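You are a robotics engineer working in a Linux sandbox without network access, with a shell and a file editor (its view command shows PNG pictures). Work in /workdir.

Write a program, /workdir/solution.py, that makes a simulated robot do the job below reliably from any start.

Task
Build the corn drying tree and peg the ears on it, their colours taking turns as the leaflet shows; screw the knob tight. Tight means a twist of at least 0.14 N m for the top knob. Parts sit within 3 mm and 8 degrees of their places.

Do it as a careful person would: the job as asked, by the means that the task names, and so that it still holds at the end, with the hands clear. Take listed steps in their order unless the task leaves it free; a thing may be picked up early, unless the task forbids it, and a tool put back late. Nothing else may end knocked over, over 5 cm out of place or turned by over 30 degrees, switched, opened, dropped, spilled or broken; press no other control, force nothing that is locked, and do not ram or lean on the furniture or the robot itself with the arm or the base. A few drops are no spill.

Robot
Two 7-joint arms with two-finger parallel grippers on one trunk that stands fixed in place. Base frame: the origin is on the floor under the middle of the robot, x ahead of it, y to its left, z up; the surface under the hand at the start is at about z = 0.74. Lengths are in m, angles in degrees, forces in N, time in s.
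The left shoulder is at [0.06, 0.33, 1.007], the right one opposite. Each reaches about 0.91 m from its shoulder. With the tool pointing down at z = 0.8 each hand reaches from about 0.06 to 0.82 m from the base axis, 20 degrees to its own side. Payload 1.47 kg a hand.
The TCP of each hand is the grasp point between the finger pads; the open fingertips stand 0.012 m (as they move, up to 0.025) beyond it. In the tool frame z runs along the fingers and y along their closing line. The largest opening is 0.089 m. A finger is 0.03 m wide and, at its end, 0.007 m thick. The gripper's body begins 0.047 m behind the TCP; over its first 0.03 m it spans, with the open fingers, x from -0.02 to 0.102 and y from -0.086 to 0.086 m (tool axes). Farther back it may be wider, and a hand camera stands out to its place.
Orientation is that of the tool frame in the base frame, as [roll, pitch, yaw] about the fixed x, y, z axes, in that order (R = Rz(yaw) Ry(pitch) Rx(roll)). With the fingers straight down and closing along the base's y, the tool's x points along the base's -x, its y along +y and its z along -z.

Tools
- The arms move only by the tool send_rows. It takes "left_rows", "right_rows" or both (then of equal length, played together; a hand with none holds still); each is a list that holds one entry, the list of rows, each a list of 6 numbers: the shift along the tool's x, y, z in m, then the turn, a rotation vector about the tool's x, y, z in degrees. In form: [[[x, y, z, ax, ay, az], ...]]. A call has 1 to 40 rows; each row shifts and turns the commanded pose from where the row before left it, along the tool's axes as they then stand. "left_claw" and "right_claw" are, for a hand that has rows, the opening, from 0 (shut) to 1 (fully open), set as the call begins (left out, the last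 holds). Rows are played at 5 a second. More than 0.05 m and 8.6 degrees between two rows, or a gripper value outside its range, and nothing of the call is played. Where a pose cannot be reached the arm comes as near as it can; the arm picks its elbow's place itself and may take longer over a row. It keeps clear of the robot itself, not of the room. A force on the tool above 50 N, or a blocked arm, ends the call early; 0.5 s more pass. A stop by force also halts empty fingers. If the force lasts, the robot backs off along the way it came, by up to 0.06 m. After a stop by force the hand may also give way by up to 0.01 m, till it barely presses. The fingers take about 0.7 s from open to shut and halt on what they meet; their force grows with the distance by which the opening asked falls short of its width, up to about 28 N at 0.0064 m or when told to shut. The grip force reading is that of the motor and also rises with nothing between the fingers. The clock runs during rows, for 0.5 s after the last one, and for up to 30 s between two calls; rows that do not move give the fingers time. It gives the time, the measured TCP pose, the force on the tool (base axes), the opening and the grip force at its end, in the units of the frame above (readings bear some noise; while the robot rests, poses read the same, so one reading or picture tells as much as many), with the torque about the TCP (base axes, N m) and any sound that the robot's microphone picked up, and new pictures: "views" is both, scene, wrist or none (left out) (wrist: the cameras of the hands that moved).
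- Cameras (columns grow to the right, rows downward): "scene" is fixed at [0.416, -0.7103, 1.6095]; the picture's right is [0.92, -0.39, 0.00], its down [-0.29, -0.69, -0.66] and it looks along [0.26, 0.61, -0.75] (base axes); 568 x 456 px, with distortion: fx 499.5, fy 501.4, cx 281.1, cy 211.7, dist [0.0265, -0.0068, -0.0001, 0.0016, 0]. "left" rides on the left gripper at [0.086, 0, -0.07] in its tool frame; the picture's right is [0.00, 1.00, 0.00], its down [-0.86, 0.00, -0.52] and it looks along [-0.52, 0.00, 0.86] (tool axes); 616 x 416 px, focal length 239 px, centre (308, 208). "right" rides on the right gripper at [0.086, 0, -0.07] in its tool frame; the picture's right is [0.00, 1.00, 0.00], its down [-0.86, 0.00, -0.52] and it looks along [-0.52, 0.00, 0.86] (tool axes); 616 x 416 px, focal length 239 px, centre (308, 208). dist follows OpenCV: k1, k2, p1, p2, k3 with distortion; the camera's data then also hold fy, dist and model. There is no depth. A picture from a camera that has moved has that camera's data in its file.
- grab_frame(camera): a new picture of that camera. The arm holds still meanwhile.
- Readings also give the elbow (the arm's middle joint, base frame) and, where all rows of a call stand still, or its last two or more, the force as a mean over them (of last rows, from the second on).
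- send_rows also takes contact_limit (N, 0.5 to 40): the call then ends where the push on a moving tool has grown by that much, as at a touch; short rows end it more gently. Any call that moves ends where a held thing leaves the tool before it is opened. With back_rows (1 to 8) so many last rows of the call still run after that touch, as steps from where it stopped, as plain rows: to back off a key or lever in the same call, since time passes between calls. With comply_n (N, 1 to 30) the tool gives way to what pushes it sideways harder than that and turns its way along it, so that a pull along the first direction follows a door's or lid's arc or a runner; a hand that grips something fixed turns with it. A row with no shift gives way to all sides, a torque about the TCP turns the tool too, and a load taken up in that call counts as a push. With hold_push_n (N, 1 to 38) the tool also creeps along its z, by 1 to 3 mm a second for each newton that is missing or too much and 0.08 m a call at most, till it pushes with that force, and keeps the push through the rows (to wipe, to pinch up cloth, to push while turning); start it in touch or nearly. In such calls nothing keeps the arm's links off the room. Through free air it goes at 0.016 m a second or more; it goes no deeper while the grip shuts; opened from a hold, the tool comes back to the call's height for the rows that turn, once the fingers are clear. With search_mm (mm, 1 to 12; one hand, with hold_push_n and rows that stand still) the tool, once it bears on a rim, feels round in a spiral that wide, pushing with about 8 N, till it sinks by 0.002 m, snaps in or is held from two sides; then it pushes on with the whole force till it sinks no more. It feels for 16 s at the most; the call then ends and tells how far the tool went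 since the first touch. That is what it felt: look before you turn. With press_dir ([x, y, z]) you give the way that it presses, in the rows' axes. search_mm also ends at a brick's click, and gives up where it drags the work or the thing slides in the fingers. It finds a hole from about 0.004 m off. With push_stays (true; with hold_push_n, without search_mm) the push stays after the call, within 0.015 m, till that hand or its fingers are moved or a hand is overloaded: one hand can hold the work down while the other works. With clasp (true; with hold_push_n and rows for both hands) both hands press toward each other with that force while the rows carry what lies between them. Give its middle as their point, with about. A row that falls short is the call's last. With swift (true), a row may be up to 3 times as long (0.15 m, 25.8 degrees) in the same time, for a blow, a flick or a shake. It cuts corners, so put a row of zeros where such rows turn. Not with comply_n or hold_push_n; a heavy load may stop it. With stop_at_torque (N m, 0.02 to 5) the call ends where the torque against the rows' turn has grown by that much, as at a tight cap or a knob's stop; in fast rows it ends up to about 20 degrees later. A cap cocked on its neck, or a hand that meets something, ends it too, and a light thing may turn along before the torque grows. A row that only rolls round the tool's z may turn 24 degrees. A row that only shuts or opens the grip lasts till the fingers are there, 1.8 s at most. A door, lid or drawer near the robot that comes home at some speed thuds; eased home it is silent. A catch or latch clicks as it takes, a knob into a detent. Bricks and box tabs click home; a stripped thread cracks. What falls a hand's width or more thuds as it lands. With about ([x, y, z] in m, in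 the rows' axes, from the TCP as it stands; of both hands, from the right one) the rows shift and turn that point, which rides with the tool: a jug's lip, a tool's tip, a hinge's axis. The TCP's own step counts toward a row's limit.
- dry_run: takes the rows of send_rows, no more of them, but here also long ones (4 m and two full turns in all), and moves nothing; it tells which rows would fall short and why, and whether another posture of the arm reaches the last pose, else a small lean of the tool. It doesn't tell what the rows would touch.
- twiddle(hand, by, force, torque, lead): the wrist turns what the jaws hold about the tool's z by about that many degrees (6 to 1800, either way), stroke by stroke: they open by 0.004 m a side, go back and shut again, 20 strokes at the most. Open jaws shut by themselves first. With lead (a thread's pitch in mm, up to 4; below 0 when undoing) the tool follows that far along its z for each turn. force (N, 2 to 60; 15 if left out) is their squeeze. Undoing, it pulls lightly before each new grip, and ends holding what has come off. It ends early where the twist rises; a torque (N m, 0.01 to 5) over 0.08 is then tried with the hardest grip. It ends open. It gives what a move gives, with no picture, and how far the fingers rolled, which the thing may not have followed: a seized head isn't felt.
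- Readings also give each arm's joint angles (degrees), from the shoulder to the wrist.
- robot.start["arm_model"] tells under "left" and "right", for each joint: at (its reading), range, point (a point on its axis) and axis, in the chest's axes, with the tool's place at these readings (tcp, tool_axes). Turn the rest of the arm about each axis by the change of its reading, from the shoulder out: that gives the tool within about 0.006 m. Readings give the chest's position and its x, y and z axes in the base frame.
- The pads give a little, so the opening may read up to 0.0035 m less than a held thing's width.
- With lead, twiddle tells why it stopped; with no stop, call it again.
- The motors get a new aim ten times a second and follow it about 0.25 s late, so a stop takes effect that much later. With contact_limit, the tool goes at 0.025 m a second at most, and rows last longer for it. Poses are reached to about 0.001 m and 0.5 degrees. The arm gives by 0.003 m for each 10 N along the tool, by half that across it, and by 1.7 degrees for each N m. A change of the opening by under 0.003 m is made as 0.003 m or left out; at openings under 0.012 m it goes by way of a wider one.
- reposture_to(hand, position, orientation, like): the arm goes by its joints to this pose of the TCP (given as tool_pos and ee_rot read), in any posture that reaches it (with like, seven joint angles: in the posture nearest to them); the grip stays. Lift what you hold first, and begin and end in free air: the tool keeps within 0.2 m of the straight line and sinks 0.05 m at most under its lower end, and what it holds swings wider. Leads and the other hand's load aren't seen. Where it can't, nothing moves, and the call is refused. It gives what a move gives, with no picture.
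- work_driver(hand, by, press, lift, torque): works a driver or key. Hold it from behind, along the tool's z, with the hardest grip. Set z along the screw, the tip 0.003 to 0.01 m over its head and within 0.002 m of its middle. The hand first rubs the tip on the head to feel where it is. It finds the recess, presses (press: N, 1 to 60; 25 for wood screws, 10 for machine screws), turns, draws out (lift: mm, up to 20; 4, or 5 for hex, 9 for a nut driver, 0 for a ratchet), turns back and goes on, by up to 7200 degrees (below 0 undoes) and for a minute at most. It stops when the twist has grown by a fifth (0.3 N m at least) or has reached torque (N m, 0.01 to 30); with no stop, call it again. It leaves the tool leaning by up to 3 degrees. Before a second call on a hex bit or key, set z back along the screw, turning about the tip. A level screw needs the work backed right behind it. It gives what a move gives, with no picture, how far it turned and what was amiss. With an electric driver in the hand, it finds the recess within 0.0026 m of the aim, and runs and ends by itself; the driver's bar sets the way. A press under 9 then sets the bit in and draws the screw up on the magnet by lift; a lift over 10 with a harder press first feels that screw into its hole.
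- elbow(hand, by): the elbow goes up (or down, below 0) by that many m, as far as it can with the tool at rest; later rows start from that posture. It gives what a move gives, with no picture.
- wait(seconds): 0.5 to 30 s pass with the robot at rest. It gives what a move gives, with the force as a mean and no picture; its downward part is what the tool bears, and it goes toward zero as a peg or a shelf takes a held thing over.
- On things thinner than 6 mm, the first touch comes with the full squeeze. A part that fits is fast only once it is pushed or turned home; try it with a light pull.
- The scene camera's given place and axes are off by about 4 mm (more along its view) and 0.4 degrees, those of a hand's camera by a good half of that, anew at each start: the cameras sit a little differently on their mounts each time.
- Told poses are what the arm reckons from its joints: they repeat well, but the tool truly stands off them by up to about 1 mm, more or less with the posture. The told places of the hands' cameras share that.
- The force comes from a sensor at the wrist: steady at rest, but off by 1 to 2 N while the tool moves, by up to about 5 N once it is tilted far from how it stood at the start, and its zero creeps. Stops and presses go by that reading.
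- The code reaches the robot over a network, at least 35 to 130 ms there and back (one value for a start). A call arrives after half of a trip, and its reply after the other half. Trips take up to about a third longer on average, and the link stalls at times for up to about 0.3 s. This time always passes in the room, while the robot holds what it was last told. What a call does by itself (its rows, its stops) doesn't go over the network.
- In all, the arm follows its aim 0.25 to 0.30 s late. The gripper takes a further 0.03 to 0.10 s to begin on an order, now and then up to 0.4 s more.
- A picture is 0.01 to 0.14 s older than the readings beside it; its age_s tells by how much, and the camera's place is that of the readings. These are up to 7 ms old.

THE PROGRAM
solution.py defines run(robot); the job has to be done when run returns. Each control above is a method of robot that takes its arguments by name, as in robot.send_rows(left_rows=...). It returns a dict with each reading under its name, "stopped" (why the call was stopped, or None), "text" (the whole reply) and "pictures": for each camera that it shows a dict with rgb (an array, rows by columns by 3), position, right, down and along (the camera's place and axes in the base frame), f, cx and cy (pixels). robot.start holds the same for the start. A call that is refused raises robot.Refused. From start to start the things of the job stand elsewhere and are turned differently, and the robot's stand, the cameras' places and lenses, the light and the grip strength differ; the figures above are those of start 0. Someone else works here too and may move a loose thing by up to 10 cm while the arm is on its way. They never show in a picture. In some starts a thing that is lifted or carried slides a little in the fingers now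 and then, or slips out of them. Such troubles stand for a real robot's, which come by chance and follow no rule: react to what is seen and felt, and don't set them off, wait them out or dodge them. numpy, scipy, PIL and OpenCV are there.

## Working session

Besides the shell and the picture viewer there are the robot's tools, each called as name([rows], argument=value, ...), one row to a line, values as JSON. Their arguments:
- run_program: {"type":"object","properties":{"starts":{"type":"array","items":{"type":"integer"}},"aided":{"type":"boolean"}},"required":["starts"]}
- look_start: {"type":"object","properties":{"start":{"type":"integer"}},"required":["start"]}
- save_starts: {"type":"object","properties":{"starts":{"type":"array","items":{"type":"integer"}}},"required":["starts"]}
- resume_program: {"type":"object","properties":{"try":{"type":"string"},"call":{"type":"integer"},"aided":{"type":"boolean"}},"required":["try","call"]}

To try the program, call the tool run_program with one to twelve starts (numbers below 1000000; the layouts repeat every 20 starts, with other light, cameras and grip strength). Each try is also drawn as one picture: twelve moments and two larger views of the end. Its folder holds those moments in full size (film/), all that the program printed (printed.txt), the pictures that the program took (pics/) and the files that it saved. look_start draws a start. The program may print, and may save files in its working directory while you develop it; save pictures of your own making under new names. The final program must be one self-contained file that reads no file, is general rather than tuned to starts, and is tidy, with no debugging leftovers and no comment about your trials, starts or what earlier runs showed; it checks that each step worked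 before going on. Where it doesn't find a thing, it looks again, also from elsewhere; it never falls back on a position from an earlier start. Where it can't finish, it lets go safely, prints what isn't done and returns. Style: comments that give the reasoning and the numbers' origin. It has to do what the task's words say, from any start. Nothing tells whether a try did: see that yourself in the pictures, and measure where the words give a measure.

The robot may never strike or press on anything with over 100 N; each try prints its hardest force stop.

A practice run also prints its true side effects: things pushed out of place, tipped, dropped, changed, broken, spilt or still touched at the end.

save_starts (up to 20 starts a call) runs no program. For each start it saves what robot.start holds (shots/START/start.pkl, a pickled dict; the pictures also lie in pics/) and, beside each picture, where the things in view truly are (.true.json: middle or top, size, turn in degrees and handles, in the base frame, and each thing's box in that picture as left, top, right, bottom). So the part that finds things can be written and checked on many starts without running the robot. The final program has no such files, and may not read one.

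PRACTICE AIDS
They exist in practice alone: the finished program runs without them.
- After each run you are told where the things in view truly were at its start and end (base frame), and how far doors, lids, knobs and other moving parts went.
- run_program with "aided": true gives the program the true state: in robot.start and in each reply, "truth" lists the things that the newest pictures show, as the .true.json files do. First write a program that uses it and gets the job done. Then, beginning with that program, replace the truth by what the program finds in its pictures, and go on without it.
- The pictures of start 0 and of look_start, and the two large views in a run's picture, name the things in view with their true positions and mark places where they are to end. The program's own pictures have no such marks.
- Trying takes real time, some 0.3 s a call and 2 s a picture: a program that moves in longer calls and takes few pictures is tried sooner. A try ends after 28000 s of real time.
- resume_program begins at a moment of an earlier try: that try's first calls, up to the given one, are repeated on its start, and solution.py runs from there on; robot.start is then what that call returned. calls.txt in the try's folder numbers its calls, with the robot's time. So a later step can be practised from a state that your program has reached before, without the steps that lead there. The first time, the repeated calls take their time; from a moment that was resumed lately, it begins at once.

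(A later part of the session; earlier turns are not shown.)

```bash
cd /workdir; cat src/10_head.py src/20_view.py
```

```text
"""Builds the corn drying tree and pegs the ears on it, in the leaflet's order.

Leaflet: foot, short spacer, large wheel, 4 yellow and 4 red ears in turn, long
spacer, small wheel, washer, knob, 3 purple and 3 cream ears in turn.

One hand works at a time, whichever has the easier reach. Things are found by laying
their known outlines over the hand cameras' pictures. Each is looked at again just
before it is taken, in the fingers, and after it is let go, and is felt into its
seat. After any mishap the whole table is looked over afresh.
Lengths are in m and angles in degrees, in the base frame unless said otherwise.
"""
import itertools
from collections import Counter
from dataclasses import dataclass, field, replace
from functools import cached_property, partial

import cv2
import numpy as np
from scipy.spatial import KDTree
from scipy.spatial.transform import Rotation

MM = 0.001
UP = np.array([0.0, 0.0, 1.0])

# ---------------------------------------------------------------------------
# The kit. Sizes are measured from calibrated hand camera pictures.
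# ---------------------------------------------------------------------------
TABLE = 0.74                    # from the robot's description
TRAY, RIM = 4 * MM, 10 * MM     # a tray's floor and its rim over the table
# Turned shapes as (height, radius) in mm. A wheel's entry is its hub.
PROFILES = {kind: np.array(points) * MM for kind, points in {
    "ear": [(0, 11.8), (3, 13.3), (8, 14.6), (14, 15.1), (22, 15.25), (32, 14.9),
            (42, 13.8), (50, 12.2), (57, 9.8), (63.5, 6.2)],
    "short spacer": [(0, 12.8), (20, 12.8)],
    "long spacer": [(0, 12.75), (60, 12.75)],
    "washer": [(0, 11.7), (10, 11.7)],
    "knob": [(0, 8.2), (8.5, 14.6), (19.5, 14.6), (24.2, 10)],
    "knob's neck": [(0, 8.2), (8.5, 8.2)],
    "knob's head": [(8.5, 14.6), (19.5, 14.6), (24.2, 10)],
    "large wheel": [(0, 16), (26, 16)],
    "small wheel": [(0, 16), (26, 16)],
    "foot": [(0, 85), (8, 85)],
    "rod": [(17, 3.9), (171, 3.9), (174, 2.6)],
    "peg": [(0, 3), (16, 3), (20, 1.2)],
}.items()}
WHEELS = {"large wheel": (8, 98 * MM), "small wheel": (6, 58 * MM)}  # pegs, their circle
BORE_RADIUS = 4.5 * MM         # under a chamfer 1 mm deep
PAD_HEIGHT, PAD_RADIUS, PEG_LENGTH, SPOKE_HALF_WIDTH = 8 * MM, 11 * MM, 20 * MM, 3.6 * MM
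# Each part's underside over the table once stacked: the foot rises to 17 mm at
# the rod, and the parts' heights add up from there.
SEATS = {"short spacer": 17 * MM, "large wheel": 37 * MM, "long spacer": 63 * MM,
         "small wheel": 123 * MM, "washer": 149 * MM, "knob": 159 * MM}
FOOT_TOP = 13 * MM              # mean height of the foot's shallow cone, felt with a fingertip
ROD_TOP = TABLE + 174 * MM
THREAD_PITCH = 1.25             # mm, that of an M8 rod
THREAD_LENGTH = 7.5 * MM        # the knob stands so far over its seat before it is turned
UPRIGHT = 25.0                  # a thing that leans more than this has fallen over
PROPPED = {"short spacer": [35], "washer": [35], "knob": [35, 150]}     # leans against a rim
EAR_COLOURS = {"large wheel": ("yellow", "red"), "small wheel": ("purple", "cream")}
# Tones as (lightness, redness, yellowness), see View: that of the table's wood, and
# each thing's difference from it with the spread that light and shade give it.
WOOD_TONE = np.array([4.96, 0.64, 0.64], np.float32)
TONES = {"red ear": ((-0.7, 0.83, -0.25), (0.5, 0.35, 0.2)),
         "yellow ear": ((-0.15, 0.08, 0.83), (0.5, 0.18, 0.3)),
         "purple ear": ((-0.85, -0.17, -0.92), (0.5, 0.2, 0.24)),
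         "cream ear": ((0.0, -0.34, -0.14), (0.5, 0.12, 0.12)),
         "short spacer": ((-0.6, -0.1, -0.24), (0.5, 0.15, 0.14)),
         "long spacer": ((-0.7, -0.08, -0.2), (0.5, 0.15, 0.14)),
         "lying spacer": ((-0.45, 0.04, -0.16), (0.3, 0.16, 0.14)),     # its side is lit
         "washer": ((-0.1, -0.15, 0.6), (0.7, 0.28, 0.42)),
         "knob": ((-0.7, -0.48, -0.51), (0.5, 0.12, 0.12)),
         "foot": ((-0.55, -0.46, -0.52), (0.5, 0.12, 0.12)),
         "large wheel": ((0.1, -0.12, -0.05), (0.6, 0.15, 0.15)),
         "small wheel": ((0.1, -0.12, -0.05), (0.6, 0.15, 0.15))}
SEEN = 0.33                     # support from which a match counts; chance gives about 0.2
FOUND = 0.5                     # share of a thing's edges that a true fit finds at the least
SEATED = 0.58                   # the same on the tree, whose other parts lend edges by chance

# ---------------------------------------------------------------------------
# The hand, in the tool frame (from the robot's description and its pictures).
# ---------------------------------------------------------------------------
FULL_OPENING = 0.0888
CAMERA_PLACE = np.array([0.0858, 0.0, -0.0707])
CAMERA_AXES = np.array([[0, 1, 0], [-0.856, 0, -0.517], [-0.517, 0, 0.856]]).T


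class Trouble(Exception):
    """A step did not work out; it may be tried again after a fresh look."""


def unit(vector):
    return vector / np.maximum(np.linalg.norm(vector, axis=-1, keepdims=True), 1e-12)


def level(angle):
    """Level unit vector(s) at the given angle(s) from the base's x."""
    angle = np.radians(angle)
    return np.stack([np.cos(angle), np.sin(angle), np.zeros_like(angle)], axis=-1)


def bearing(vector):
    return float(np.degrees(np.arctan2(vector[1], vector[0])))


def wrap(angle, period=360.0):
    return (angle + period / 2) % period - period / 2


def turn(rotation_vector):
    return Rotation.from_rotvec(rotation_vector, degrees=True).as_matrix()


def at_height(point, z):
    return np.array([point[0], point[1], z])


def apart(a, b):
    """Distance seen from above."""
    return float(np.hypot(a[0] - b[0], a[1] - b[1]))


def grid(centre, radius, step):
    """Points that cover a level disc."""
    steps = np.arange(-(radius // step), radius // step + 1) * step
    offsets = np.stack(np.meshgrid(steps, steps, [0.0]), axis=-1).reshape(-1, 3)
    return centre + offsets[np.linalg.norm(offsets, axis=1) <= radius]


def ring(centre, axis, radius, count):
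    first = unit(np.cross(axis, [0.3, 0.9, 0.1]))
    angles = np.arange(count) * 2 * np.pi / count
    return centre + radius * (np.outer(np.cos(angles), first)
                              + np.outer(np.sin(angles), np.cross(axis, first)))


def tool_axes(heading, tilt):
    """Tool frame with a level closing line. The camera stands out toward `heading`;
    a positive `tilt` points the fingers that way and brings the camera over them."""
    ahead, (cosine, sine, _) = level(heading), level(tilt)
    return np.array([cosine * ahead + sine * UP, level(heading - 90), sine * ahead - cosine * UP]).T


def finger_advance(opening):
    """The fingers swing on 55 mm links, so they stand farther out as they close."""
    sideways = 35.5 * MM - (FULL_OPENING - opening) / 2
    return np.sqrt((55 * MM) ** 2 - sideways ** 2) - 42 * MM


def finger_drop(tilt):
    """Lowest finger corner under the TCP: tips 25 mm beyond it, 30 mm wide."""
    tilt = np.radians(tilt)
    return 25 * MM * np.cos(tilt) + 15 * MM * abs(np.sin(tilt))


def least_height(tilt, floor):
    """The lowest that the TCP may go with the fingers over the floor, and with the
    camera and the box on the hand's back (see hand_boxes) over the trays' rims."""
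    cosine, sine, _ = level(tilt)
    body_drop = max(-113 * sine - 56 * cosine, 62 * sine - 72 * cosine) * MM
    return max(floor + finger_drop(tilt), TABLE + 15 * MM + body_drop)


def hand_boxes(opening):
    """The hand as boxes [box, low or high, xyz]; the first two are the fingers."""
    y, z = opening / 2 / MM, finger_advance(opening) / MM
    paired = [((-15.5, y, z - 30), (15.5, y + 9, z + 12)),      # finger
              ((-19, y - 1, -55), (19, y + 14, z - 29)),        # its pivot
              ((-8, y + 14, -55), (8, y + 24, z - 33)),         # outer link, as steps
              ((-8, y + 24, -60), (8, y + 35, z - 40)),
              ((-8, y + 35, -80), (8, y + 50, z - 47))]
    boxes = []
    for low, high in paired:
        boxes += [(low, high), ((low[0], -high[1], low[2]), (high[0], -low[1], high[2]))]
    boxes += [((-28, -54, -150), (28, 54, -46)),                # housing
              ((-62, -20, -135), (-28, 20, -72)),               # box on its back
              ((70, -18, -102), (113, 18, -56)),                # camera
              ((28, -8, -150), (80, 8, -88)),                   # camera strut
              ((-50, -50, -190), (50, 50, -150)),               # force sensor
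              ((-65, -65, -310), (65, 65, -190))]               # wrist
    return np.array(boxes) * MM


@dataclass(eq=False)
class Thing:
    """A part and its pose: `base` is the middle of its underside, `axis` its own up."""
    kind: str
    base: np.ndarray
    axis: np.ndarray = field(default_factory=UP.copy)
    yaw: float = 0.0            # bearing of a wheel's first spoke
    colour: str = ""            # of an ear
    score: float = 0.0          # how well the pictures bear it out, 0 to 1
    upset: bool = False         # it may have fallen, and come to rest any way up
    off_rim: float = None       # bearing away from a rim that the fingers have met beside it

    @property
    def name(self):
        return f"{self.colour} {self.kind}".strip()

    @property
    def height(self):
        return PROFILES[self.kind][-1, 0]

    @property
    def radius(self):
        return PROFILES[self.kind][:, 1].max()

    @property
    def middle(self):
        return self.base + self.axis * self.height / 2

    @property
    def lean(self):
        return float(np.degrees(np.arccos(np.clip(self.axis[2], -1, 1))))

    @property
    def lying(self):
        return UPRIGHT < self.lean < 180 - UPRIGHT

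    @property
    def extent(self):
        """Heights of its lowest and its highest point."""
        heights, spans = PROFILES[self.kind].T * level(self.lean)[:2, None]
        return self.base[2] + min(heights - spans), self.base[2] + max(heights + spans)

    def laid(self, direction, lean=90):
        """This standing thing, tipped over in the same place."""
        tipped = self.moved(np.zeros(3), turn(lean * level(direction + 90)), self.middle)
        return tipped.moved((self.base[2] - tipped.extent[0]) * UP)

    def reversed(self):
        return replace(self, axis=-self.axis, base=self.base + self.height * self.axis)

    def spokes(self):
        """A wheel's spoke directions."""
        count = WHEELS[self.kind][0]
        flat = level(self.yaw + np.arange(count) * 360 / count)
        return unit(flat - np.outer(flat @ self.axis, self.axis))

    def pads(self):
        """Where ears stand on a wheel."""
        return self.base + PAD_HEIGHT * self.axis + WHEELS[self.kind][1] * self.spokes()

    def moved(self, shift, rotation=np.eye(3), about=None):
        about = self.base if about is None else about
        return replace(self, base=about + shift + rotation @ (self.base - about),
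                       axis=rotation @ self.axis, yaw=bearing(rotation @ level(self.yaw)))

    @cached_property
    def surface(self):
        """Points on the thing, for keeping the hand clear of it."""
        heights, radii = PROFILES[self.kind].T
        if self.lean > UPRIGHT:
            along = np.linspace(heights[0], heights[-1], 2 + int(self.height / (9 * MM)))
        else:       # what lies under the widest ring is out of harm's way
            along = heights[np.flatnonzero(radii == radii.max())[-1]:]
        rings = [(self.base + height * self.axis, np.interp(height, heights, radii))
                 for height in along]
        if self.kind in WHEELS:
            for pad, spoke in zip(self.pads(), self.spokes()):
                rings += [(pad, PAD_RADIUS), (pad + PEG_LENGTH * self.axis, 3 * MM)]
                rings += [(pad - inward * spoke, SPOKE_HALF_WIDTH)
                          for inward in np.arange(22 * MM, WHEELS[self.kind][1] - 20 * MM, 15 * MM)]
        return np.vstack([ring(centre, self.axis, radius, 4 + int(radius / (1.8 * MM)))
                          for centre, radius in rings])


# ---------------------------------------------------------------------------
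# Pictures and outlines
# ---------------------------------------------------------------------------
# From red, green and blue. Hue is stressed: it parts things better than light does.
TO_TONES = np.array([[0.5, 2, 0], [0.5, -2, 1.5], [0, 0, -1.5]], np.float32)


class View:
    """One hand camera picture. `mount` is the camera's offset from its given place
    in the tool frame, shared by all its pictures."""

    def __init__(self, picture, opening, mount):
        axes = np.array([picture["right"], picture["down"], picture["along"]]).T
        self.tool_axes = Rotation.from_matrix(axes @ CAMERA_AXES.T).as_matrix()
        self.tool_place = np.array(picture["position"]) - self.tool_axes @ CAMERA_PLACE
        self.opening, self.mount, self.focal = opening, mount, picture["f"]
        self.centre = np.array([picture["cx"], picture["cy"]]) - 0.5  # to pixel middles
        # Logarithms make tones alike in light and shade; the 16 keeps grain in the
        # dark from counting.
        self.light = cv2.GaussianBlur(np.asarray(picture["rgb"], np.float32), (0, 0), 0.7) + 16
        self.tones = np.log(self.light) @ TO_TONES
        self.clear = self._beside_hand()
        self.tones -= self._table_tone()
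        self.grain = self._edge_directions()

    @property
    def eye(self):
        return self.from_tool(CAMERA_PLACE + self.mount)

    def project(self, points):
        local = (points - self.eye) @ (self.tool_axes @ CAMERA_AXES)
        return self.centre + self.focal * local[..., :2] / np.maximum(local[..., 2:], 5 * MM)

    def overlooks(self, points):
        """Flatter than 40 degrees, things hide each other too much."""
        return unit(self.eye - points)[..., 2] > 0.64

    def from_tool(self, points):
        return self.tool_place + points @ self.tool_axes.T

    def _blank(self, mask, points, margin):
        hull = cv2.convexHull(self.project(points).round().astype(np.int32))
        cv2.fillConvexPoly(mask, hull, 0)
        cv2.polylines(mask, [hull], True, 0, 2 * margin)

    def _beside_hand(self):
        mask = np.zeros(self.tones.shape[:2], np.float32)
        mask[3:-3, 3:-3] = 1
        for low, high in hand_boxes(self.opening)[:11]:     # fingers, links, housing
            corners = np.array(list(itertools.product(*zip(low, high))))
            corners[:, 2] = np.maximum(corners[:, 2], -70 * MM)  # the rest is out of sight
            self._blank(mask, self.from_tool(corners), 2)
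        return mask

    def _table_tone(self):
        """The wood serves as the reference for exposure and colour cast."""
        pixels = self.project(grid(np.array([0.6, 0, TABLE]), 0.6, 10 * MM))
        tones = sample(self.tones, pixels)[sample(self.clear, pixels) > 0.99]
        wood = tones[(np.abs(tones - WOOD_TONE)[:, 1:] < 0.25).all(axis=1)]
        return np.median(wood, axis=0) if len(wood) > 30 else WOOD_TONE

    def _edge_directions(self):
        """Cosine and sine of twice each pixel's edge normal, fading out on faint edges."""
        across, down = (cv2.Sobel(self.tones, -1, dx, 1 - dx, scale=1 / 8) for dx in (1, 0))
        xx, yy, xy = (cv2.GaussianBlur((a * b).sum(axis=2), (0, 0), 0.8)
                      for a, b in ((across, across), (down, down), (across, down)))
        return np.dstack([xx - yy, 2 * xy]) / (xx + yy + 0.03 ** 2)[..., None]

    def clear_of(self, things):
        """1 where neither the hand nor one of the things is in the picture."""
        mask = self.clear.copy()
        for thing in things:
            self._blank(mask, contour(thing, self.eye, 32), 2)
            for spoke in thing.spokes() if thing.kind in WHEELS else ():
                root = ring(thing.base + PAD_HEIGHT / 2 * thing.axis, spoke, PAD_HEIGHT / 2, 8)
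                self._blank(mask, np.vstack([root, root + WHEELS[thing.kind][1] * spoke]), 2)
        return mask


def sample(image, pixels):
    """Image values at pixel places of any shape; 0 outside the image."""
    flat = np.clip(pixels, -1e4, 1e4).astype(np.float32).reshape(-1, 2)
    padded = np.zeros((len(flat) // 256 + 1, 256, 2), np.float32)   # remap wants a 2-D map
    padded.reshape(-1, 2)[:len(flat)] = flat
    values = cv2.remap(image, padded, None, cv2.INTER_LINEAR)
    channels = image.shape[2:]
    return values.reshape(-1, *channels)[:len(flat)].reshape(*pixels.shape[:-1], *channels)


def contour(thing, eye, count):
    """Evenly spread points on a turned shape that form its outline from `eye`."""
    heights, radii = PROFILES[thing.kind].T
    sight = eye - thing.base
    eye_height = sight @ thing.axis
    toward = sight - eye_height * thing.axis + [1e-7, 0, 0]
    eye_radius = np.linalg.norm(toward)
    toward /= eye_radius
    # On each cone of the profile the line of sight grazes at one angle round the
    # axis; between two cones the outline runs along their common rim.
    slopes = np.diff(radii) / np.diff(heights)
    grazing = (radii[:-1] + slopes * (eye_height - heights[:-1])) / eye_radius
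    angles = np.r_[0.0 if eye_height > heights[0] else np.pi,
                   np.arccos(np.clip(grazing, -1, 1)),
                   np.pi if eye_height > heights[-1] else 0.0]
    arcs = np.linspace(angles[:-1], angles[1:], 17, axis=1).ravel()
    rims = np.repeat(np.arange(len(heights)), 17)
    on_outline = np.flatnonzero((arcs > 1e-6) & (arcs < np.pi - 1e-6))
    keep = slice(on_outline[0] - 1, on_outline[-1] + 2)
    arcs, rims = np.r_[arcs[keep], -arcs[keep][::-1]], np.r_[rims[keep], rims[keep][::-1]]
    points = (thing.base + np.outer(heights[rims], thing.axis)
              + np.outer(radii[rims] * np.cos(arcs), toward)
              + np.outer(radii[rims] * np.sin(arcs), np.cross(thing.axis, toward)))
    run = np.r_[0, np.cumsum(np.linalg.norm(np.diff(unit(points - eye), axis=0), axis=1))]
    wanted = (np.arange(count) + 0.5) / count * run[-1]
    return np.column_stack([np.interp(wanted, run, column) for column in points.T])


def closed(points):
    """A closed line as rows of (point, direction)."""
    return np.stack([points, unit(np.roll(points, -1, 0) - np.roll(points, 1, 0))], axis=1)


def straight(start, end, count):
    points = np.linspace(start, end, count)
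    return np.stack([points, np.broadcast_to(unit(points[-1] - points[0]), points.shape)], axis=1)


def wheel_edges(wheel):
    """Edges of the upper faces of a wheel's spokes and pads."""
    reach = WHEELS[wheel.kind][1]
    pad = closed(ring(np.array([reach, 0, PAD_HEIGHT]), UP, PAD_RADIUS, 20))
    pieces = [pad[pad[:, 0, 0] > reach - 0.85 * PAD_RADIUS]]
    for y in (-SPOKE_HALF_WIDTH, SPOKE_HALF_WIDTH):
        pieces.append(straight([20 * MM, y, PAD_HEIGHT], [reach - 13 * MM, y, PAD_HEIGHT],
                               round((reach - 33 * MM) / (4 * MM))))
    arm = np.vstack(pieces)
    spokes = wheel.spokes()
    frames = np.stack([spokes, np.cross(wheel.axis, spokes),
                       np.broadcast_to(wheel.axis, spokes.shape)], axis=1)
    edges = (arm[None] @ frames[:, None]).reshape(-1, 2, 3)
    edges[:, 0] += wheel.base
    return edges


def knob_edges(knob, eye):
    """Its outline is nearly a ball's: the top face, or else the neck, tells how it lies."""
    lines = [contour(replace(knob, kind="knob's head"), eye, 60)]
    eye_height = (eye - knob.base) @ knob.axis
    if eye_height > knob.height:
        lines.append(ring(knob.reversed().base, knob.axis, PROFILES["knob"][-1, 1], 30))
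    else:
        lines.append(contour(replace(knob, kind="knob's neck"), eye, 24))
    if eye_height < 0:
        lines.append(ring(knob.base, knob.axis, BORE_RADIUS, 24))
    return np.vstack([closed(line) for line in lines])


def finger_edges(view):
    """The fingers' straight outline edges (measured in mm with the jaws open)."""
    pieces = []
    for side in (1, -1):
        for start, end, count in (((11, 0, 10.4), (-11, 0, 10.4), 14),       # pad's end
                                  ((-14.3, 0, 6), (-14.3, 0, -22), 20),      # pad's far side
                                  ((15, 2.5, 10.5), (15, 6, 10.5), 8),       # tip
                                  ((15, 7.75, 7), (15, 7.75, -4), 12),       # back, thin part
                                  ((15, 8.7, -10), (15, 8.7, -26), 16)):     # back, thick part
            ends = np.array([start, end]) * MM + [0, view.opening / 2, finger_advance(view.opening)]
            pieces.append(straight(*view.from_tool(ends * [1, side, 1]), count))
    return np.vstack(pieces)


def edges_of(thing, view):
    """The edges by which a thing is placed exactly."""
    if thing.kind in WHEELS:
        return wheel_edges(thing)
    if thing.kind == "foot":
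        return np.vstack([closed(contour(thing, view.eye, 120)),
                          closed(contour(replace(thing, kind="rod"), view.eye, 60))])
    if thing.kind == "knob":
        return knob_edges(thing, view.eye)
    if thing.kind == "peg":
        return closed(contour(thing, view.eye, 20))
    lines = [closed(contour(thing, view.eye, 72))]
    for end, side in ((-1, thing), (0, thing.reversed())):
        face = side.base + side.height * side.axis
        if (view.eye - face) @ side.axis < 0:
            continue
        lines.append(closed(ring(face, side.axis, PROFILES[thing.kind][end, 1], 20)))
        if thing.kind != "ear":     # a bore, and what shows of its far end
            lines.append(closed(ring(face - MM * side.axis, side.axis, BORE_RADIUS, 16)))
            far_end = closed(ring(side.base + MM * side.axis, side.axis, BORE_RADIUS, 32))
            rays = view.eye - far_end[:, 0]
            exits = far_end[:, 0] + rays * (side.height - MM) / (rays @ side.axis)[:, None]
            lines.append(far_end[np.linalg.norm(exits - face, axis=1) < BORE_RADIUS])
    return np.vstack(lines)


def to_pixels(view, edges):
    """Pixel places and unit normals of edge points."""
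    pixels = view.project(edges[..., 0, :])
    along = unit(view.project(edges[..., 0, :] + 0.1 * MM * edges[..., 1, :]) - pixels)
    return pixels, along[..., ::-1] * [1, -1]


def nearest_steps(view, pixels, normals, reach):
    """Offset (pixels) and height of the clearest tone step along each normal."""
    offsets = np.arange(-reach - 1.5, reach + 1.51, 0.5)
    light = sample(view.light, pixels[:, None] + normals[:, None] * offsets[:, None]) + 1
    # Ratios to the mean stand in for the logarithm, which draws a step to its dark side.
    tones = light / light.mean(axis=1, keepdims=True) @ TO_TONES
    steps, offsets = np.linalg.norm(tones[:, 4:] - tones[:, :-4], axis=2), offsets[3:-3]
    before, here, after = steps[:, :-2], steps[:, 1:-1], steps[:, 2:]
    peaks = here * (here >= before) * (here > after)
    best = np.argmax(peaks * np.exp(-0.5 * (offsets / reach) ** 2), axis=1)
    before, here, after, peak = (values[np.arange(len(best)), best]
                                 for values in (before, here, after, peaks))
    between = 0.25 * (before - after) / np.minimum(before - 2 * here + after, -1e-6)
    return offsets[best] + np.clip(between, -0.25, 0.25), peak


def refine(sightings, about, spread, reaches):
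    """Finds the small shift and turn about a point that lay model edges on tone steps.

    `sightings(shift, rotation)` lists (view, edges, mask); `spread` is the likely size
    of the shift's and the turn's parts; `reaches` are the search ranges in pixels,
    coarse to fine. Also returns how many edge points lie on a step, and are visible."""
    spread, scaled = np.asarray(spread, float), np.zeros(6)
    nudges = np.diag(0.01 * spread)[:, None]

    def motion():
        return (scaled * spread)[:3], turn((scaled * spread)[3:])

    for reach in reaches:
        found = []
        for view, edges, mask in sightings(*motion()):
            pixels, normals = to_pixels(view, edges)
            nudged = view.project(edges[:, 0] + nudges[..., :3]
                                  + np.cross(np.radians(nudges[..., 3:]), edges[:, 0] - about))
            found.append((((nudged - pixels) * normals).sum(axis=2).T / 0.01,
                          *nearest_steps(view, pixels, normals, reach),
                          sample(mask, pixels) > 0.99))
        slopes, offsets, steps, visible = (np.concatenate(part) for part in zip(*found))
        trust = visible * np.clip(steps / 0.12 - 0.25, 0, 1)    # grain makes steps of 0.03
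        update = np.zeros(6)
        for _ in range(5):      # reweighted least squares, so that stray steps lose their say
            weights = trust / (1 + ((offsets - slopes @ update) / (0.3 * reach)) ** 2)
            update = np.linalg.solve(slopes.T * weights @ slopes + np.eye(6),
                                     slopes.T * weights @ offsets - scaled)
        scaled += update
    on_step = (trust > 0.25) & (np.abs(offsets - slopes @ update) < 1.0)
    return *motion(), np.array([on_step.sum(), visible.sum()])
```

```bash
cd /workdir; cat src/30_find.py src/40_arm.py
```

```text
# ---------------------------------------------------------------------------
# Finding things
# ---------------------------------------------------------------------------
def calibrate(view):
    """Finds how the camera sits on its mount, from the fingers' outlines."""
    everywhere = np.ones_like(view.clear)
    fingers = finger_edges(view)
    shifts = np.array(list(itertools.product(np.arange(-7, 8) * MM, repeat=3)))
    rough = shifts[np.argmax(edge_match(view, fingers, shifts, everywhere)[0])]
    fine, _, _ = refine(lambda shift, _: [(view, fingers + [rough + shift, 0 * UP], everywhere)],
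                        view.tool_place, [3 * MM] * 3 + [0] * 3, (4, 3, 2, 2))
    view.mount[:] = -(rough + fine) @ view.tool_axes


def hides(other, thing, eye):
    if other.kind in ("foot", "peg"):
        return False
    if {thing.kind, other.kind} & {"foot", *WHEELS}:    # flat and wide: the higher one hides
        return other.middle[2] > thing.middle[2]
    return np.linalg.norm(other.middle - eye) < np.linalg.norm(thing.middle - eye) - 5 * MM


def sight_of(thing, view, others):
    """The part of the picture in which neither the hand nor others hide the thing."""
    return view.clear_of(other for other in others if hides(other, thing, view.eye))


def settle(thing, views, others=(), riders=(), shift=(3, 3, 2), lean=0.0, reaches=(5, 3, 2, 2)):
    """The thing's exact pose from a rough one, scored by the share of its edges that
    are found. `shift` (mm) and `lean` say how far off it may be. `others` may hide
    it; `riders` move with it and lend it their edges."""
    def fit(parts, views, spread, reaches):
        def sightings(*motion):
            return [(view, edges_of(part.moved(*motion, thing.middle), view), mask)
                    for part, view, mask in sights]

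        sights = [(part, view, sight_of(part, view, others)) for view in views for part in parts]
        return refine(sightings, thing.middle, spread, reaches)

    spin = 4.0 if thing.kind in WHEELS or thing.lean > UPRIGHT else 0.0
    parts = [thing, *riders]
    *motion, tally = fit(parts, views, [*np.multiply(shift, MM), lean, lean, spin], reaches)
    parts = [part.moved(*motion, thing.middle) for part in parts]
    if len(views) > 1:          # from afar, pictures disagree by a few mm: each gets some play
        tally = sum(fit(parts, [view], [MM, MM, 0, 0, 0, 0], (3, 2))[2] for view in views)
    return replace(parts[0], score=tally[0] / max(tally[1], 30))


def edge_match(view, edges, shifts, mask):
    """For each shift of the edges: how well the picture's edges run along them (1 at
    best, 0 by chance) times the share of them in sight, and that share."""
    x, y = to_pixels(view, edges)[1].T
    pixels = view.project(edges[:, 0] + shifts[:, None])
    visible = sample(mask, pixels)
    match = (sample(view.grain, pixels) * np.c_[x * x - y * y, 2 * x * y]).sum(axis=2)
    return (match * visible).mean(axis=1), visible.mean(axis=1)


def likeness(tones, thing):
    usual, spread = TONES["lying spacer" if thing.lying and "spacer" in thing.kind else thing.name]
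    return np.exp(-0.5 * (((tones - np.float32(usual)) / np.float32(spread)) ** 2).sum(axis=-1))


def support(thing, views, masks, shifts=np.zeros((1, 3)), alike_enough=0.45):
    """How well the outline bears out the thing at each shift, 0 to 1; marked down where
    the colour is not alike enough."""
    sums = np.zeros((4, len(shifts)))
    for view, mask in zip(views, masks):
        if len(views) == 1 or view.overlooks(thing.middle):
            sums[:2] += edge_match(view, edges_of(thing, view), shifts, mask)
            inside = thing.middle + 0.6 * (contour(thing, view.eye, 12) - thing.middle)
            pixels = view.project(inside + shifts[:, None])
            alike, visible = likeness(sample(view.tones, pixels), thing), sample(mask, pixels)
            sums[2:] += (alike * visible).mean(axis=1), visible.mean(axis=1)
    outline, colour = sums[::2] / np.maximum(sums[1::2], 0.7)   # a glimpse is no proof
    return outline * np.where(colour >= alike_enough, 1, colour / 0.45)


def borne_out(fit, views, others):
    """Whether a thing that was expected there is there. Close by, the hand shades it and
    brass mirrors what is around, so colour only serves to tell the ears apart."""
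    masks = [sight_of(fit, view, others) for view in views]
    return (fit.score > FOUND
            and support(fit, views, masks, alike_enough=0.08 * (fit.kind == "ear"))[0] > SEEN)


def follow(thing, view):
    """Where a thing has got to between the pads, along which it may slide and swivel."""
    def exactly(rough):
        return settle(rough, [view], shift=(1.5, 1.5, 1.5), lean=2, reaches=(4, 3, 2, 2))

    stayed = exactly(thing)
    if stayed.score > 0.8:
        return stayed
    steps = np.arange(-14, 25) * MM
    shifts = np.array([(x, 0, z) for x in steps[:29] for z in steps]) @ view.tool_axes.T
    turns = [angle * view.tool_axes[:, 1] for angle in np.arange(-30, 31, 2.5)]
    if thing.kind in WHEELS:    # the hub has twelve flats and may roll onto one
        turns = turns[9:-9] + [angle * thing.axis for angle in np.arange(-16, 17, 2)]
    poses = []
    for rotation in turns:
        turned = thing.moved(np.zeros(3), turn(rotation), thing.middle)
        match, seen = edge_match(view, edges_of(turned, view), shifts, view.clear)
        # Of equal matches, the one nearest to the last known pose is taken.
        scores = (match / np.maximum(seen, 0.6) - 5 * np.linalg.norm(shifts, axis=1)
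                  - np.linalg.norm(rotation) / 400)
        poses.append(replace(turned.moved(shifts[np.argmax(scores)]), score=scores.max()))
    slid = exactly(best(poses))
    return slid if slid.score > stayed.score + 0.05 else stayed


def resting(name, fallen=False):
    """The ways a thing may rest, halfway between table and tray, its middle at x = y = 0.
    After a fall it may lie on its side, or have landed on a rim."""
    colour, kind = name.split() if name.endswith(" ear") else ("", name)
    thing = Thing(kind, UP * (TABLE + (0 if kind == "foot" else TRAY / 2)), colour=colour)
    standing = thing.moved(RIM * UP) if fallen else thing
    if kind in WHEELS:          # in turns that move the pads by 5 mm
        count, reach = WHEELS[kind]
        return [replace(standing, yaw=yaw) for yaw in np.arange(0, 360 / count, 0.3 / reach)]
    if not fallen:
        return [standing]
    directions = range(0, 360 if kind in ("ear", "knob") else 180, 15)
    poses = [standing, *(thing.laid(direction) for direction in directions)]
    if kind == "knob":          # upside down, or on the edges of its neck and its head
        poses += [thing.reversed(), *(thing.laid(direction, 53) for direction in directions[::2])]
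    return poses


def find(models, views, spots, others=()):
    """Sweeps the models over the spots, all of one height; returns the matches, best first."""
    model, spots = models[-1], spots - TABLE * UP
    centre = spots.mean(axis=0)
    masks = [sight_of(model.moved(centre), view, others) for view in views]
    # Only spots that show the thing's colour in most pictures are worth a closer look.
    votes, voters = np.zeros((2, len(spots)))
    window = np.ones([1 + 2 * round(300 * model.radius)] * 2)
    for view, mask in zip(views, masks):
        alike = cv2.dilate(cv2.blur(likeness(view.tones, model), (3, 3)), window)
        pixels = view.project(spots + model.middle)
        voting = sample(cv2.dilate(mask, window), pixels) * view.overlooks(spots + model.middle)
        votes += voting * (sample(alike, pixels) > 0.4)
        voters += voting
    spots = spots[votes > 0.55 * voters]
    if model.kind in WHEELS:    # coloured like the table, so the hub's top narrows it down
        top = closed(ring(centre + model.reversed().base, UP, model.radius, 16))
        match, seen = sum(np.array(edge_match(view, top, spots - centre, mask))
                          * view.overlooks(spots + model.middle)
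                          for view, mask in zip(views, masks))
        spots = spots[np.argsort(-match / (seen + 0.5))[:200]]
    matches = []
    tiles = np.round(spots / (40 * MM))     # the outline hardly changes within a tile
    for tile in np.unique(tiles, axis=0):
        within = spots[(tiles == tile).all(axis=1)]
        for model in models:
            placed, shifts = model.moved(within.mean(axis=0)), within - within.mean(axis=0)
            scores = support(placed, views, masks, shifts)
            matches += [replace(placed.moved(shifts[index]), score=scores[index])
                        for index in np.argsort(-scores)[:8] if scores[index] > SEEN]
    return distinct(matches)


def ranked(things):
    return sorted(things, key=lambda thing: -thing.score)


def best(things):
    return ranked(things)[0]


def without(things, thing):
    return [other for other in things if other is not thing]


def distinct(things):
    """Of things that would take up the same room, keeps the best supported."""
    kept = []
    for thing in ranked(things):
        if all(apart(thing.middle, other.middle) > 0.85 * (thing.radius + other.radius)
               for other in kept):
            kept.append(thing)
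    return kept


def wood_votes(views, masks, spots):
    """For each spot of the table: in how many pictures it shows wood, and shows at all."""
    votes = np.zeros((2, len(spots)))
    for view, mask in zip(views, masks):
        pixels = view.project(spots)
        voting = sample(mask, pixels) * (len(views) == 1 or view.overlooks(spots))
        votes += voting * (np.abs(sample(view.tones, pixels)[:, 1:]) < 0.2).all(axis=1), voting
    return votes


def way_off_rim(thing, place, view):
    """The level direction in which the thing's floor, wood or tray, goes on at that place."""
    directions = level(np.arange(0, 360, 10))
    around = at_height(place, TABLE + RIM / 2) + 30 * MM * directions
    wood, seen = wood_votes([view], [view.clear_of([thing])], around)
    in_tray = not thing.lying and abs(thing.extent[0] - TABLE - TRAY) < TRAY / 2
    return -unit((wood if in_tray else seen - wood) @ directions)


def nudged(thing, views, masks, radius):
    """The thing, shifted to where its outline fits best."""
    shifts = grid(np.zeros(3), radius, radius / 6)
    scores = support(thing, views, masks, shifts, alike_enough=0)
    return replace(thing.moved(shifts[np.argmax(scores)]), score=scores.max())


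def wood_around(thing, views, others, margin):
    """The share of bare wood in what shows round the thing."""
    radius = WHEELS[thing.kind][1] + PAD_RADIUS if thing.kind in WHEELS else thing.radius
    around = ring(at_height(thing.middle, TABLE + TRAY / 2), UP, radius + margin, 40)
    masks = [view.clear_of([thing]) * sight_of(thing, view, others) for view in views]
    wood, seen = wood_votes(views, masks, around).sum(axis=1)
    return wood / max(seen, 1)


def place_exactly(thing, views, others):
    """Settles a loose thing. What shows around it tells whether it stands in a tray."""
    if thing.lean % 180 > 1 or thing.extent[0] > TABLE + TRAY + MM:
        # Only pictures from several sides tell how high it has come to rest.
        return settle(thing, views, others, shift=(3, 3, 4 if len(views) > 1 else 0.5), lean=5)
    floor = TABLE if wood_around(thing, views, others, 3 * MM) > 0.45 else TABLE + TRAY
    return settle(thing.moved((floor - thing.extent[0]) * UP), views, others, shift=(3, 3, 0))


def examine(thing, views, others):
    """A loose thing's exact pose from a rough one. If it lies or may have fallen, the
    other ways that it could rest in are tried too."""
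    def merit(fit):
        return fit.score + support(fit, views, masks, alike_enough=0)[0]

    views = [view for view in views if view.overlooks(thing.middle)] or views
    masks = [sight_of(thing, view, others) for view in views]
    fit = place_exactly(nudged(thing, views, masks, 6 * MM), views, others)
    if not (thing.upset or thing.lying):
        return fit
    upright, fallen = resting(thing.name), resting(thing.name, fallen=True)
    fallen += [upright[0].laid(direction, lean)
               for lean in PROPPED.get(thing.kind, []) for direction in range(0, 360, 30)]
    if thing.kind == "washer" and not 0.08 < wood_around(fit, views, others, 5 * MM) < 0.92:
        # Its side is as dark as its shadow, so it may look propped up where no rim is.
        fallen = [model for model in fallen if model.lean > 80]
    on_tree = any(other.kind == "foot" and apart(other.base, thing.middle) < other.radius
                  for other in others)
    spot = at_height(thing.middle, on_tree * (fit.extent[0] - upright[0].base[2]))
    guesses = [nudged(model.moved(spot), views, masks, 9 * MM) for model in upright + fallen]
    rival = max((place_exactly(guess, views, others) for guess in ranked(guesses)[:8]), key=merit)
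    return replace(rival, upset=thing.upset) if merit(rival) > merit(fit) + 0.08 else fit


# ---------------------------------------------------------------------------
# Arms
# ---------------------------------------------------------------------------
# Link lengths from robot.start["arm_model"]: shoulder to elbow, elbow to wrist,
# and the wrist's distance from the tool's axis and behind the TCP.
UPPER_ARM, FOREARM, WRIST_ASIDE, WRIST_BEHIND = 0.2977, 0.3512, 0.076, 0.247
STILL = [0.0] * 6
# A tilt adds reach. The wide ones serve for fallen things, which a quarter turn stands up.
TILTS, WIDE_TILTS = (0, 12, 24, 34), (-32, -20, -10, 0, 12, 24, 34, 46, 58)
# Where each hand waits. Drawn farther back, the left arm swings its elbow out to the wall.
REST = {"left": np.array([0.46, 0.35, 1.03]), "right": np.array([0.34, -0.36, 1.03])}
ELBOW_UP = [0, -20, 0, 120, 0, 80, 0]       # joint angles, roughly, with the hand at rest


class Arm:
    """One arm with its hand and camera. Poses are (place, heading, tilt)."""

    def __init__(self, robot, side):
        self.robot, self.side = robot, side
        self.sign, self.other = (1, "right") if side == "left" else (-1, "left")
        self.shoulder = (np.array(robot.start["chest position"])
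                         + robot.start["arm_model"][side]["point"][0])
        self.mount = np.zeros(3)
        self.bias = np.zeros(3)     # from the told TCP to the one that the pictures go by
        self.view, self.load, self.stuck = None, None, False
        self._read(robot.start)
        calibrate(self.view)
        self.aim, self.aim_axes = self.place, self.axes

    def _read(self, reply):
        told, angles = np.array(reply[f"{self.side}_tool_pos"]), reply[f"{self.side}_ee_rot"]
        self.reply = reply
        self.axes = Rotation.from_euler("xyz", angles, degrees=True).as_matrix()
        self.opening = reply[f"{self.side}_gripper_width"]
        self.joints = np.array(reply[f"{self.side}_joint angles"])
        if self.side in reply["pictures"]:
            self.view = View(reply["pictures"][self.side], self.opening, self.mount)
            self.bias = self.view.tool_place - told
        self.place = told + self.bias
        self.tilt = float(np.degrees(np.arctan2(self.axes[2, 0], -self.axes[2, 2])))
        # The last joint tells which full turn the heading is in, so that later
        # turns go the way round on which that joint has room.
        rough = self.outward(self.place) + self.sign * self.joints[6]
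        self.heading = rough + wrap(bearing(self.axes[:, 1]) + 90 - rough)

    def outward(self, place):
        return bearing(place - self.shoulder)

    def posture(self, place, heading, tilt):
        """With the elbow up: the wrist's distance from the shoulder, its bend, and
        the last joint's turn from its middle."""
        axes = tool_axes(heading, tilt)
        fingers = axes[:, 2]
        forearm = level(self.outward(place))
        for _ in range(4):
            aside = unit(forearm - (forearm @ fingers) * fingers)
            wrist = place - WRIST_BEHIND * fingers - WRIST_ASIDE * aside - self.shoulder
            span = np.linalg.norm(wrist)
            cosine = (span ** 2 + FOREARM ** 2 - UPPER_ARM ** 2) / (2 * span * FOREARM)
            # The forearm's roll axis lies 0.222 rad under the line from elbow to wrist.
            pitch = np.arcsin(wrist[2] / span) - np.arccos(min(cosine, 1.0)) - 0.222
            forearm = np.cos(pitch) * level(bearing(wrist)) + np.sin(pitch) * UP
        return (span, np.degrees(np.arccos(np.clip(forearm @ fingers, -1, 1))),
                bearing(aside @ axes))

    def reaches(self, place, heading, tilt):
        """The arm stretches to 0.649 m, the last joint turns 175 degrees either way, a
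        wrist that passes through straight may come out flipped, and each hand takes up
        0.1 m around its axis. Tilted farther, the hand would hang under its fingertips."""
        if not -40 < tilt < 66:
            return False
        span, bend, roll = self.posture(place, heading, tilt)
        wrist = place - WRIST_BEHIND * tool_axes(heading, tilt)[:, 2]
        room = min(apart(point, REST[self.other]) for point in (place, wrist))
        return 0.17 < span < 0.636 and bend > 20 and abs(roll) < 150 and room > 0.21

    def eased(self, place, heading, tilt):
        """The pose with the least tilt that this place allows. The hand swings about in
        such poses only: tilted far, its wrist could pass through straight."""
        if -5 < tilt < 28:
            return place, heading, tilt
        within = [less for less in TILTS if self.posture(place, heading, less)[0] < 0.62]
        return place, heading, min(within, default=tilt)

    def play(self, rows, opening=None, look=False, **options):
        """Plays rows; returns whether they ran to their end."""
        stopped = None
        for first in range(0, len(rows), 40):
            batch = [[float(value) for value in row] for row in rows[first:first + 40]]
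            call = {f"{self.side}_rows": [batch], **options}
            if opening is not None:
                call[f"{self.side}_claw"] = float(np.clip(opening / FULL_OPENING, 0, 1))
            if look and first + 40 >= len(rows):
                call["views"] = "wrist"
            self._read(self.robot.send_rows(**call))
            for row in batch:
                self.aim = self.aim + self.aim_axes @ row[:3]
                self.aim_axes = self.aim_axes @ turn(row[3:])
            stopped = self.reply["stopped"]
            if stopped:
                break
        # Rows count from the commanded pose, which the tool misses by some 0.4 mm
        # at random. So the reckoned aim is only eased toward the reading, unless
        # the robot has set it anew at a stop.
        miss = Rotation.from_matrix(self.axes @ self.aim_axes.T).as_rotvec(degrees=True)
        short = np.linalg.norm(self.place - self.aim) > 4 * MM or np.linalg.norm(miss) > 2.5
        share = 1.0 if stopped or short else 0.3
        self.aim = self.aim + share * (self.place - self.aim)
        self.aim_axes = turn(share * miss) @ self.aim_axes
        return not (stopped or short)

    def rows_through(self, poses, step):
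        """Straight legs through the poses, with a pause at each corner so that the
        lagging arm doesn't cut it."""
        rows, place, axes = [], self.aim, self.aim_axes
        start = np.r_[place, self.heading, self.tilt]
        for pose in poses:
            end = np.r_[pose]
            count = 1 + int(max(np.linalg.norm((end - start)[:3]) / step,
                                np.linalg.norm((end - start)[3:]) / 7.8))
            if rows and count > 1:
                rows.append(STILL)
            for values in np.linspace(start, end, count + 1)[1:]:
                next_axes = tool_axes(*values[3:])
                rows.append([*(values[:3] - place) @ axes,
                             *Rotation.from_matrix(axes.T @ next_axes).as_rotvec(degrees=True)])
                place, axes = values[:3], next_axes
            start = end
        return rows

    def move(self, *poses, step=0.04, **options):
        """Goes through free air. A miss is made good once: a load may have left the
        commanded pose elsewhere than reckoned."""
        for way in (poses, poses[-1:]):
            if self.play(self.rows_through(way, step) + [STILL], **options):
                return
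            if self.reply["stopped"]:
                raise Trouble(f"the {self.side} hand was stopped: {self.reply['stopped']}")
        self.stuck = True
        raise Trouble(f"the {self.side} hand fell short of its aim")

    def feel(self, *poses, limit=4, step=5 * MM):
        """Goes slowly and stops at a push of `limit` N; returns whether it got there."""
        return self.play(self.rows_through(poses, step), contact_limit=limit)

    def reach_down(self, high, low, shift):
        """From the high pose to the low one, both put right by the shift; returns by how
        much it stopped short."""
        self.feel((high[0] + shift - 5 * MM * UP, *high[1:]), (low[0] + shift, *low[1:]))
        return self.place[2] - (low[0] + shift)[2]

    def shifted(self, shift):
        return self.aim + shift, self.heading, self.tilt

    def set_opening(self, opening, look=False):
        self.play([STILL], opening, look)

    def command(self, control, **arguments):
        """One of the robot's own routines, after which rows count from where it ended."""
        self._read(getattr(self.robot, control)(hand=self.side, **arguments))
        self.aim, self.aim_axes = self.place, self.axes

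    def keep_elbow_up(self):
        """Left to itself the elbow wanders sideways, toward the wall or over the table."""
        pitch, roll = np.radians(self.joints[1:3])
        if abs(np.sin(pitch) * np.sin(roll)) > 0.35:    # its hinge is 20 degrees off level
            self.command("elbow", by=0.25)

    def untwist(self):
        """The shoulder or the wrist may have flipped over, which brings joints near their
        stops. Undoing that swings the hand, so it is done high up."""
        _, _, upper_roll, _, forearm_roll, wrist_bend, _ = self.joints
        if self.stuck or wrist_bend < 0 or abs(upper_roll) > 100 or abs(forearm_roll) > 140:
            high = REST[self.side] + 0.07 * UP
            self.feel(self.shifted((high - self.aim) * UP), limit=10)
            self.command("reposture_to", position=high.tolist(), orientation=[180, 0, 0],
                         like=ELBOW_UP)
            self.stuck = False

    def grip(self, thing):
        self.set_opening(0)
        # The pads give by up to 3.5 mm, and an ear is slimmer toward its tip.
        if not -5 * MM < self.opening - 2 * thing.radius < 3 * MM:
            self.set_opening(opening_for(thing))
            raise Trouble(f"the fingers did not close on the {thing.name}")
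        closing = self.axes[:, 1]   # the pads have centred it on this line, and squared it up
        squaring = turn(np.degrees(thing.axis @ closing) * np.cross(closing, thing.axis))
        centring = closing * ((self.place - thing.middle) @ closing)
        self.load = Load(thing.moved(centring, squaring, thing.middle), self.place, self.axes)

    def release(self):
        """Opens the fingers; returns the thing as it then stands."""
        thing, self.load = self.load.at(self.place, self.axes), None
        self.set_opening(opening_for(thing))
        return thing

    def drag(self, shift):
        """Draws the load along its floor and lets go of it."""
        self.feel(self.shifted(MM * UP), self.shifted(shift + MM * UP), limit=8)
        return self.release()

    def check_grip(self):
        if self.opening < self.load.thing.radius:
            raise Trouble(f"the {self.load.thing.name} slipped out of the fingers")

    def find_load(self):
        """Finds in the last picture how the thing sits in the fingers now."""
        self.check_grip()
        held = follow(self.load.at(self.view.tool_place, self.view.tool_axes), self.view)
        if held.score > FOUND:
            self.load = Load(held, self.view.tool_place, self.view.tool_axes)
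        return held

    def lower(self, target, pose):
        """Feels the load down its pin to the pose; returns whether it can be let go."""
        place, heading, tilt = pose
        axis, home = UP, place
        if target.pin:
            axis, home = target.seat.axis, self.load.pose_for(target.seat, heading)[0]
        over_pin = self.feel((home + (target.pin + 7 * MM) * axis, heading, tilt))
        # Aim past the seat, to feel it: a loose wheel first tips by up to 10 mm.
        past = 0 if place[2] > home[2] + MM else 12 * MM
        gap, threaded, searched = np.inf, False, False
        for _ in range(6 if over_pin else 0):
            # Once on the rod, a bore binds with some 3 N for each 0.5 mm that the hand is off.
            self.feel(self.shifted(-((self.aim - place) @ axis + past) * axis),
                      limit=7 if threaded and target.on_rod else 3, step=2.5 * MM)
            self.check_grip()
            before, gap = gap, (self.place - place) @ axis
            threaded = (self.place - home) @ axis < target.pin - 10 * MM
            if gap < (5.5 * MM if searched or not target.pin else 2.5 * MM):
                return True
            if before - gap < 2 * MM:
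                if threaded or not target.pin:
                    break
                # Caught on the pin's tip, where more push would only swivel it in the fingers.
                self.play([STILL] * 4, hold_push_n=3, search_mm=3.5,
                          press_dir=(-axis @ self.aim_axes).tolist())
                self.aim, searched = self.place, True
                if np.linalg.norm(np.cross(self.place - place, axis)) > 6 * MM:
                    break       # it has strayed, or sunk beside the pin
        self.check_grip()
        return threaded         # then it finds its own way down
```

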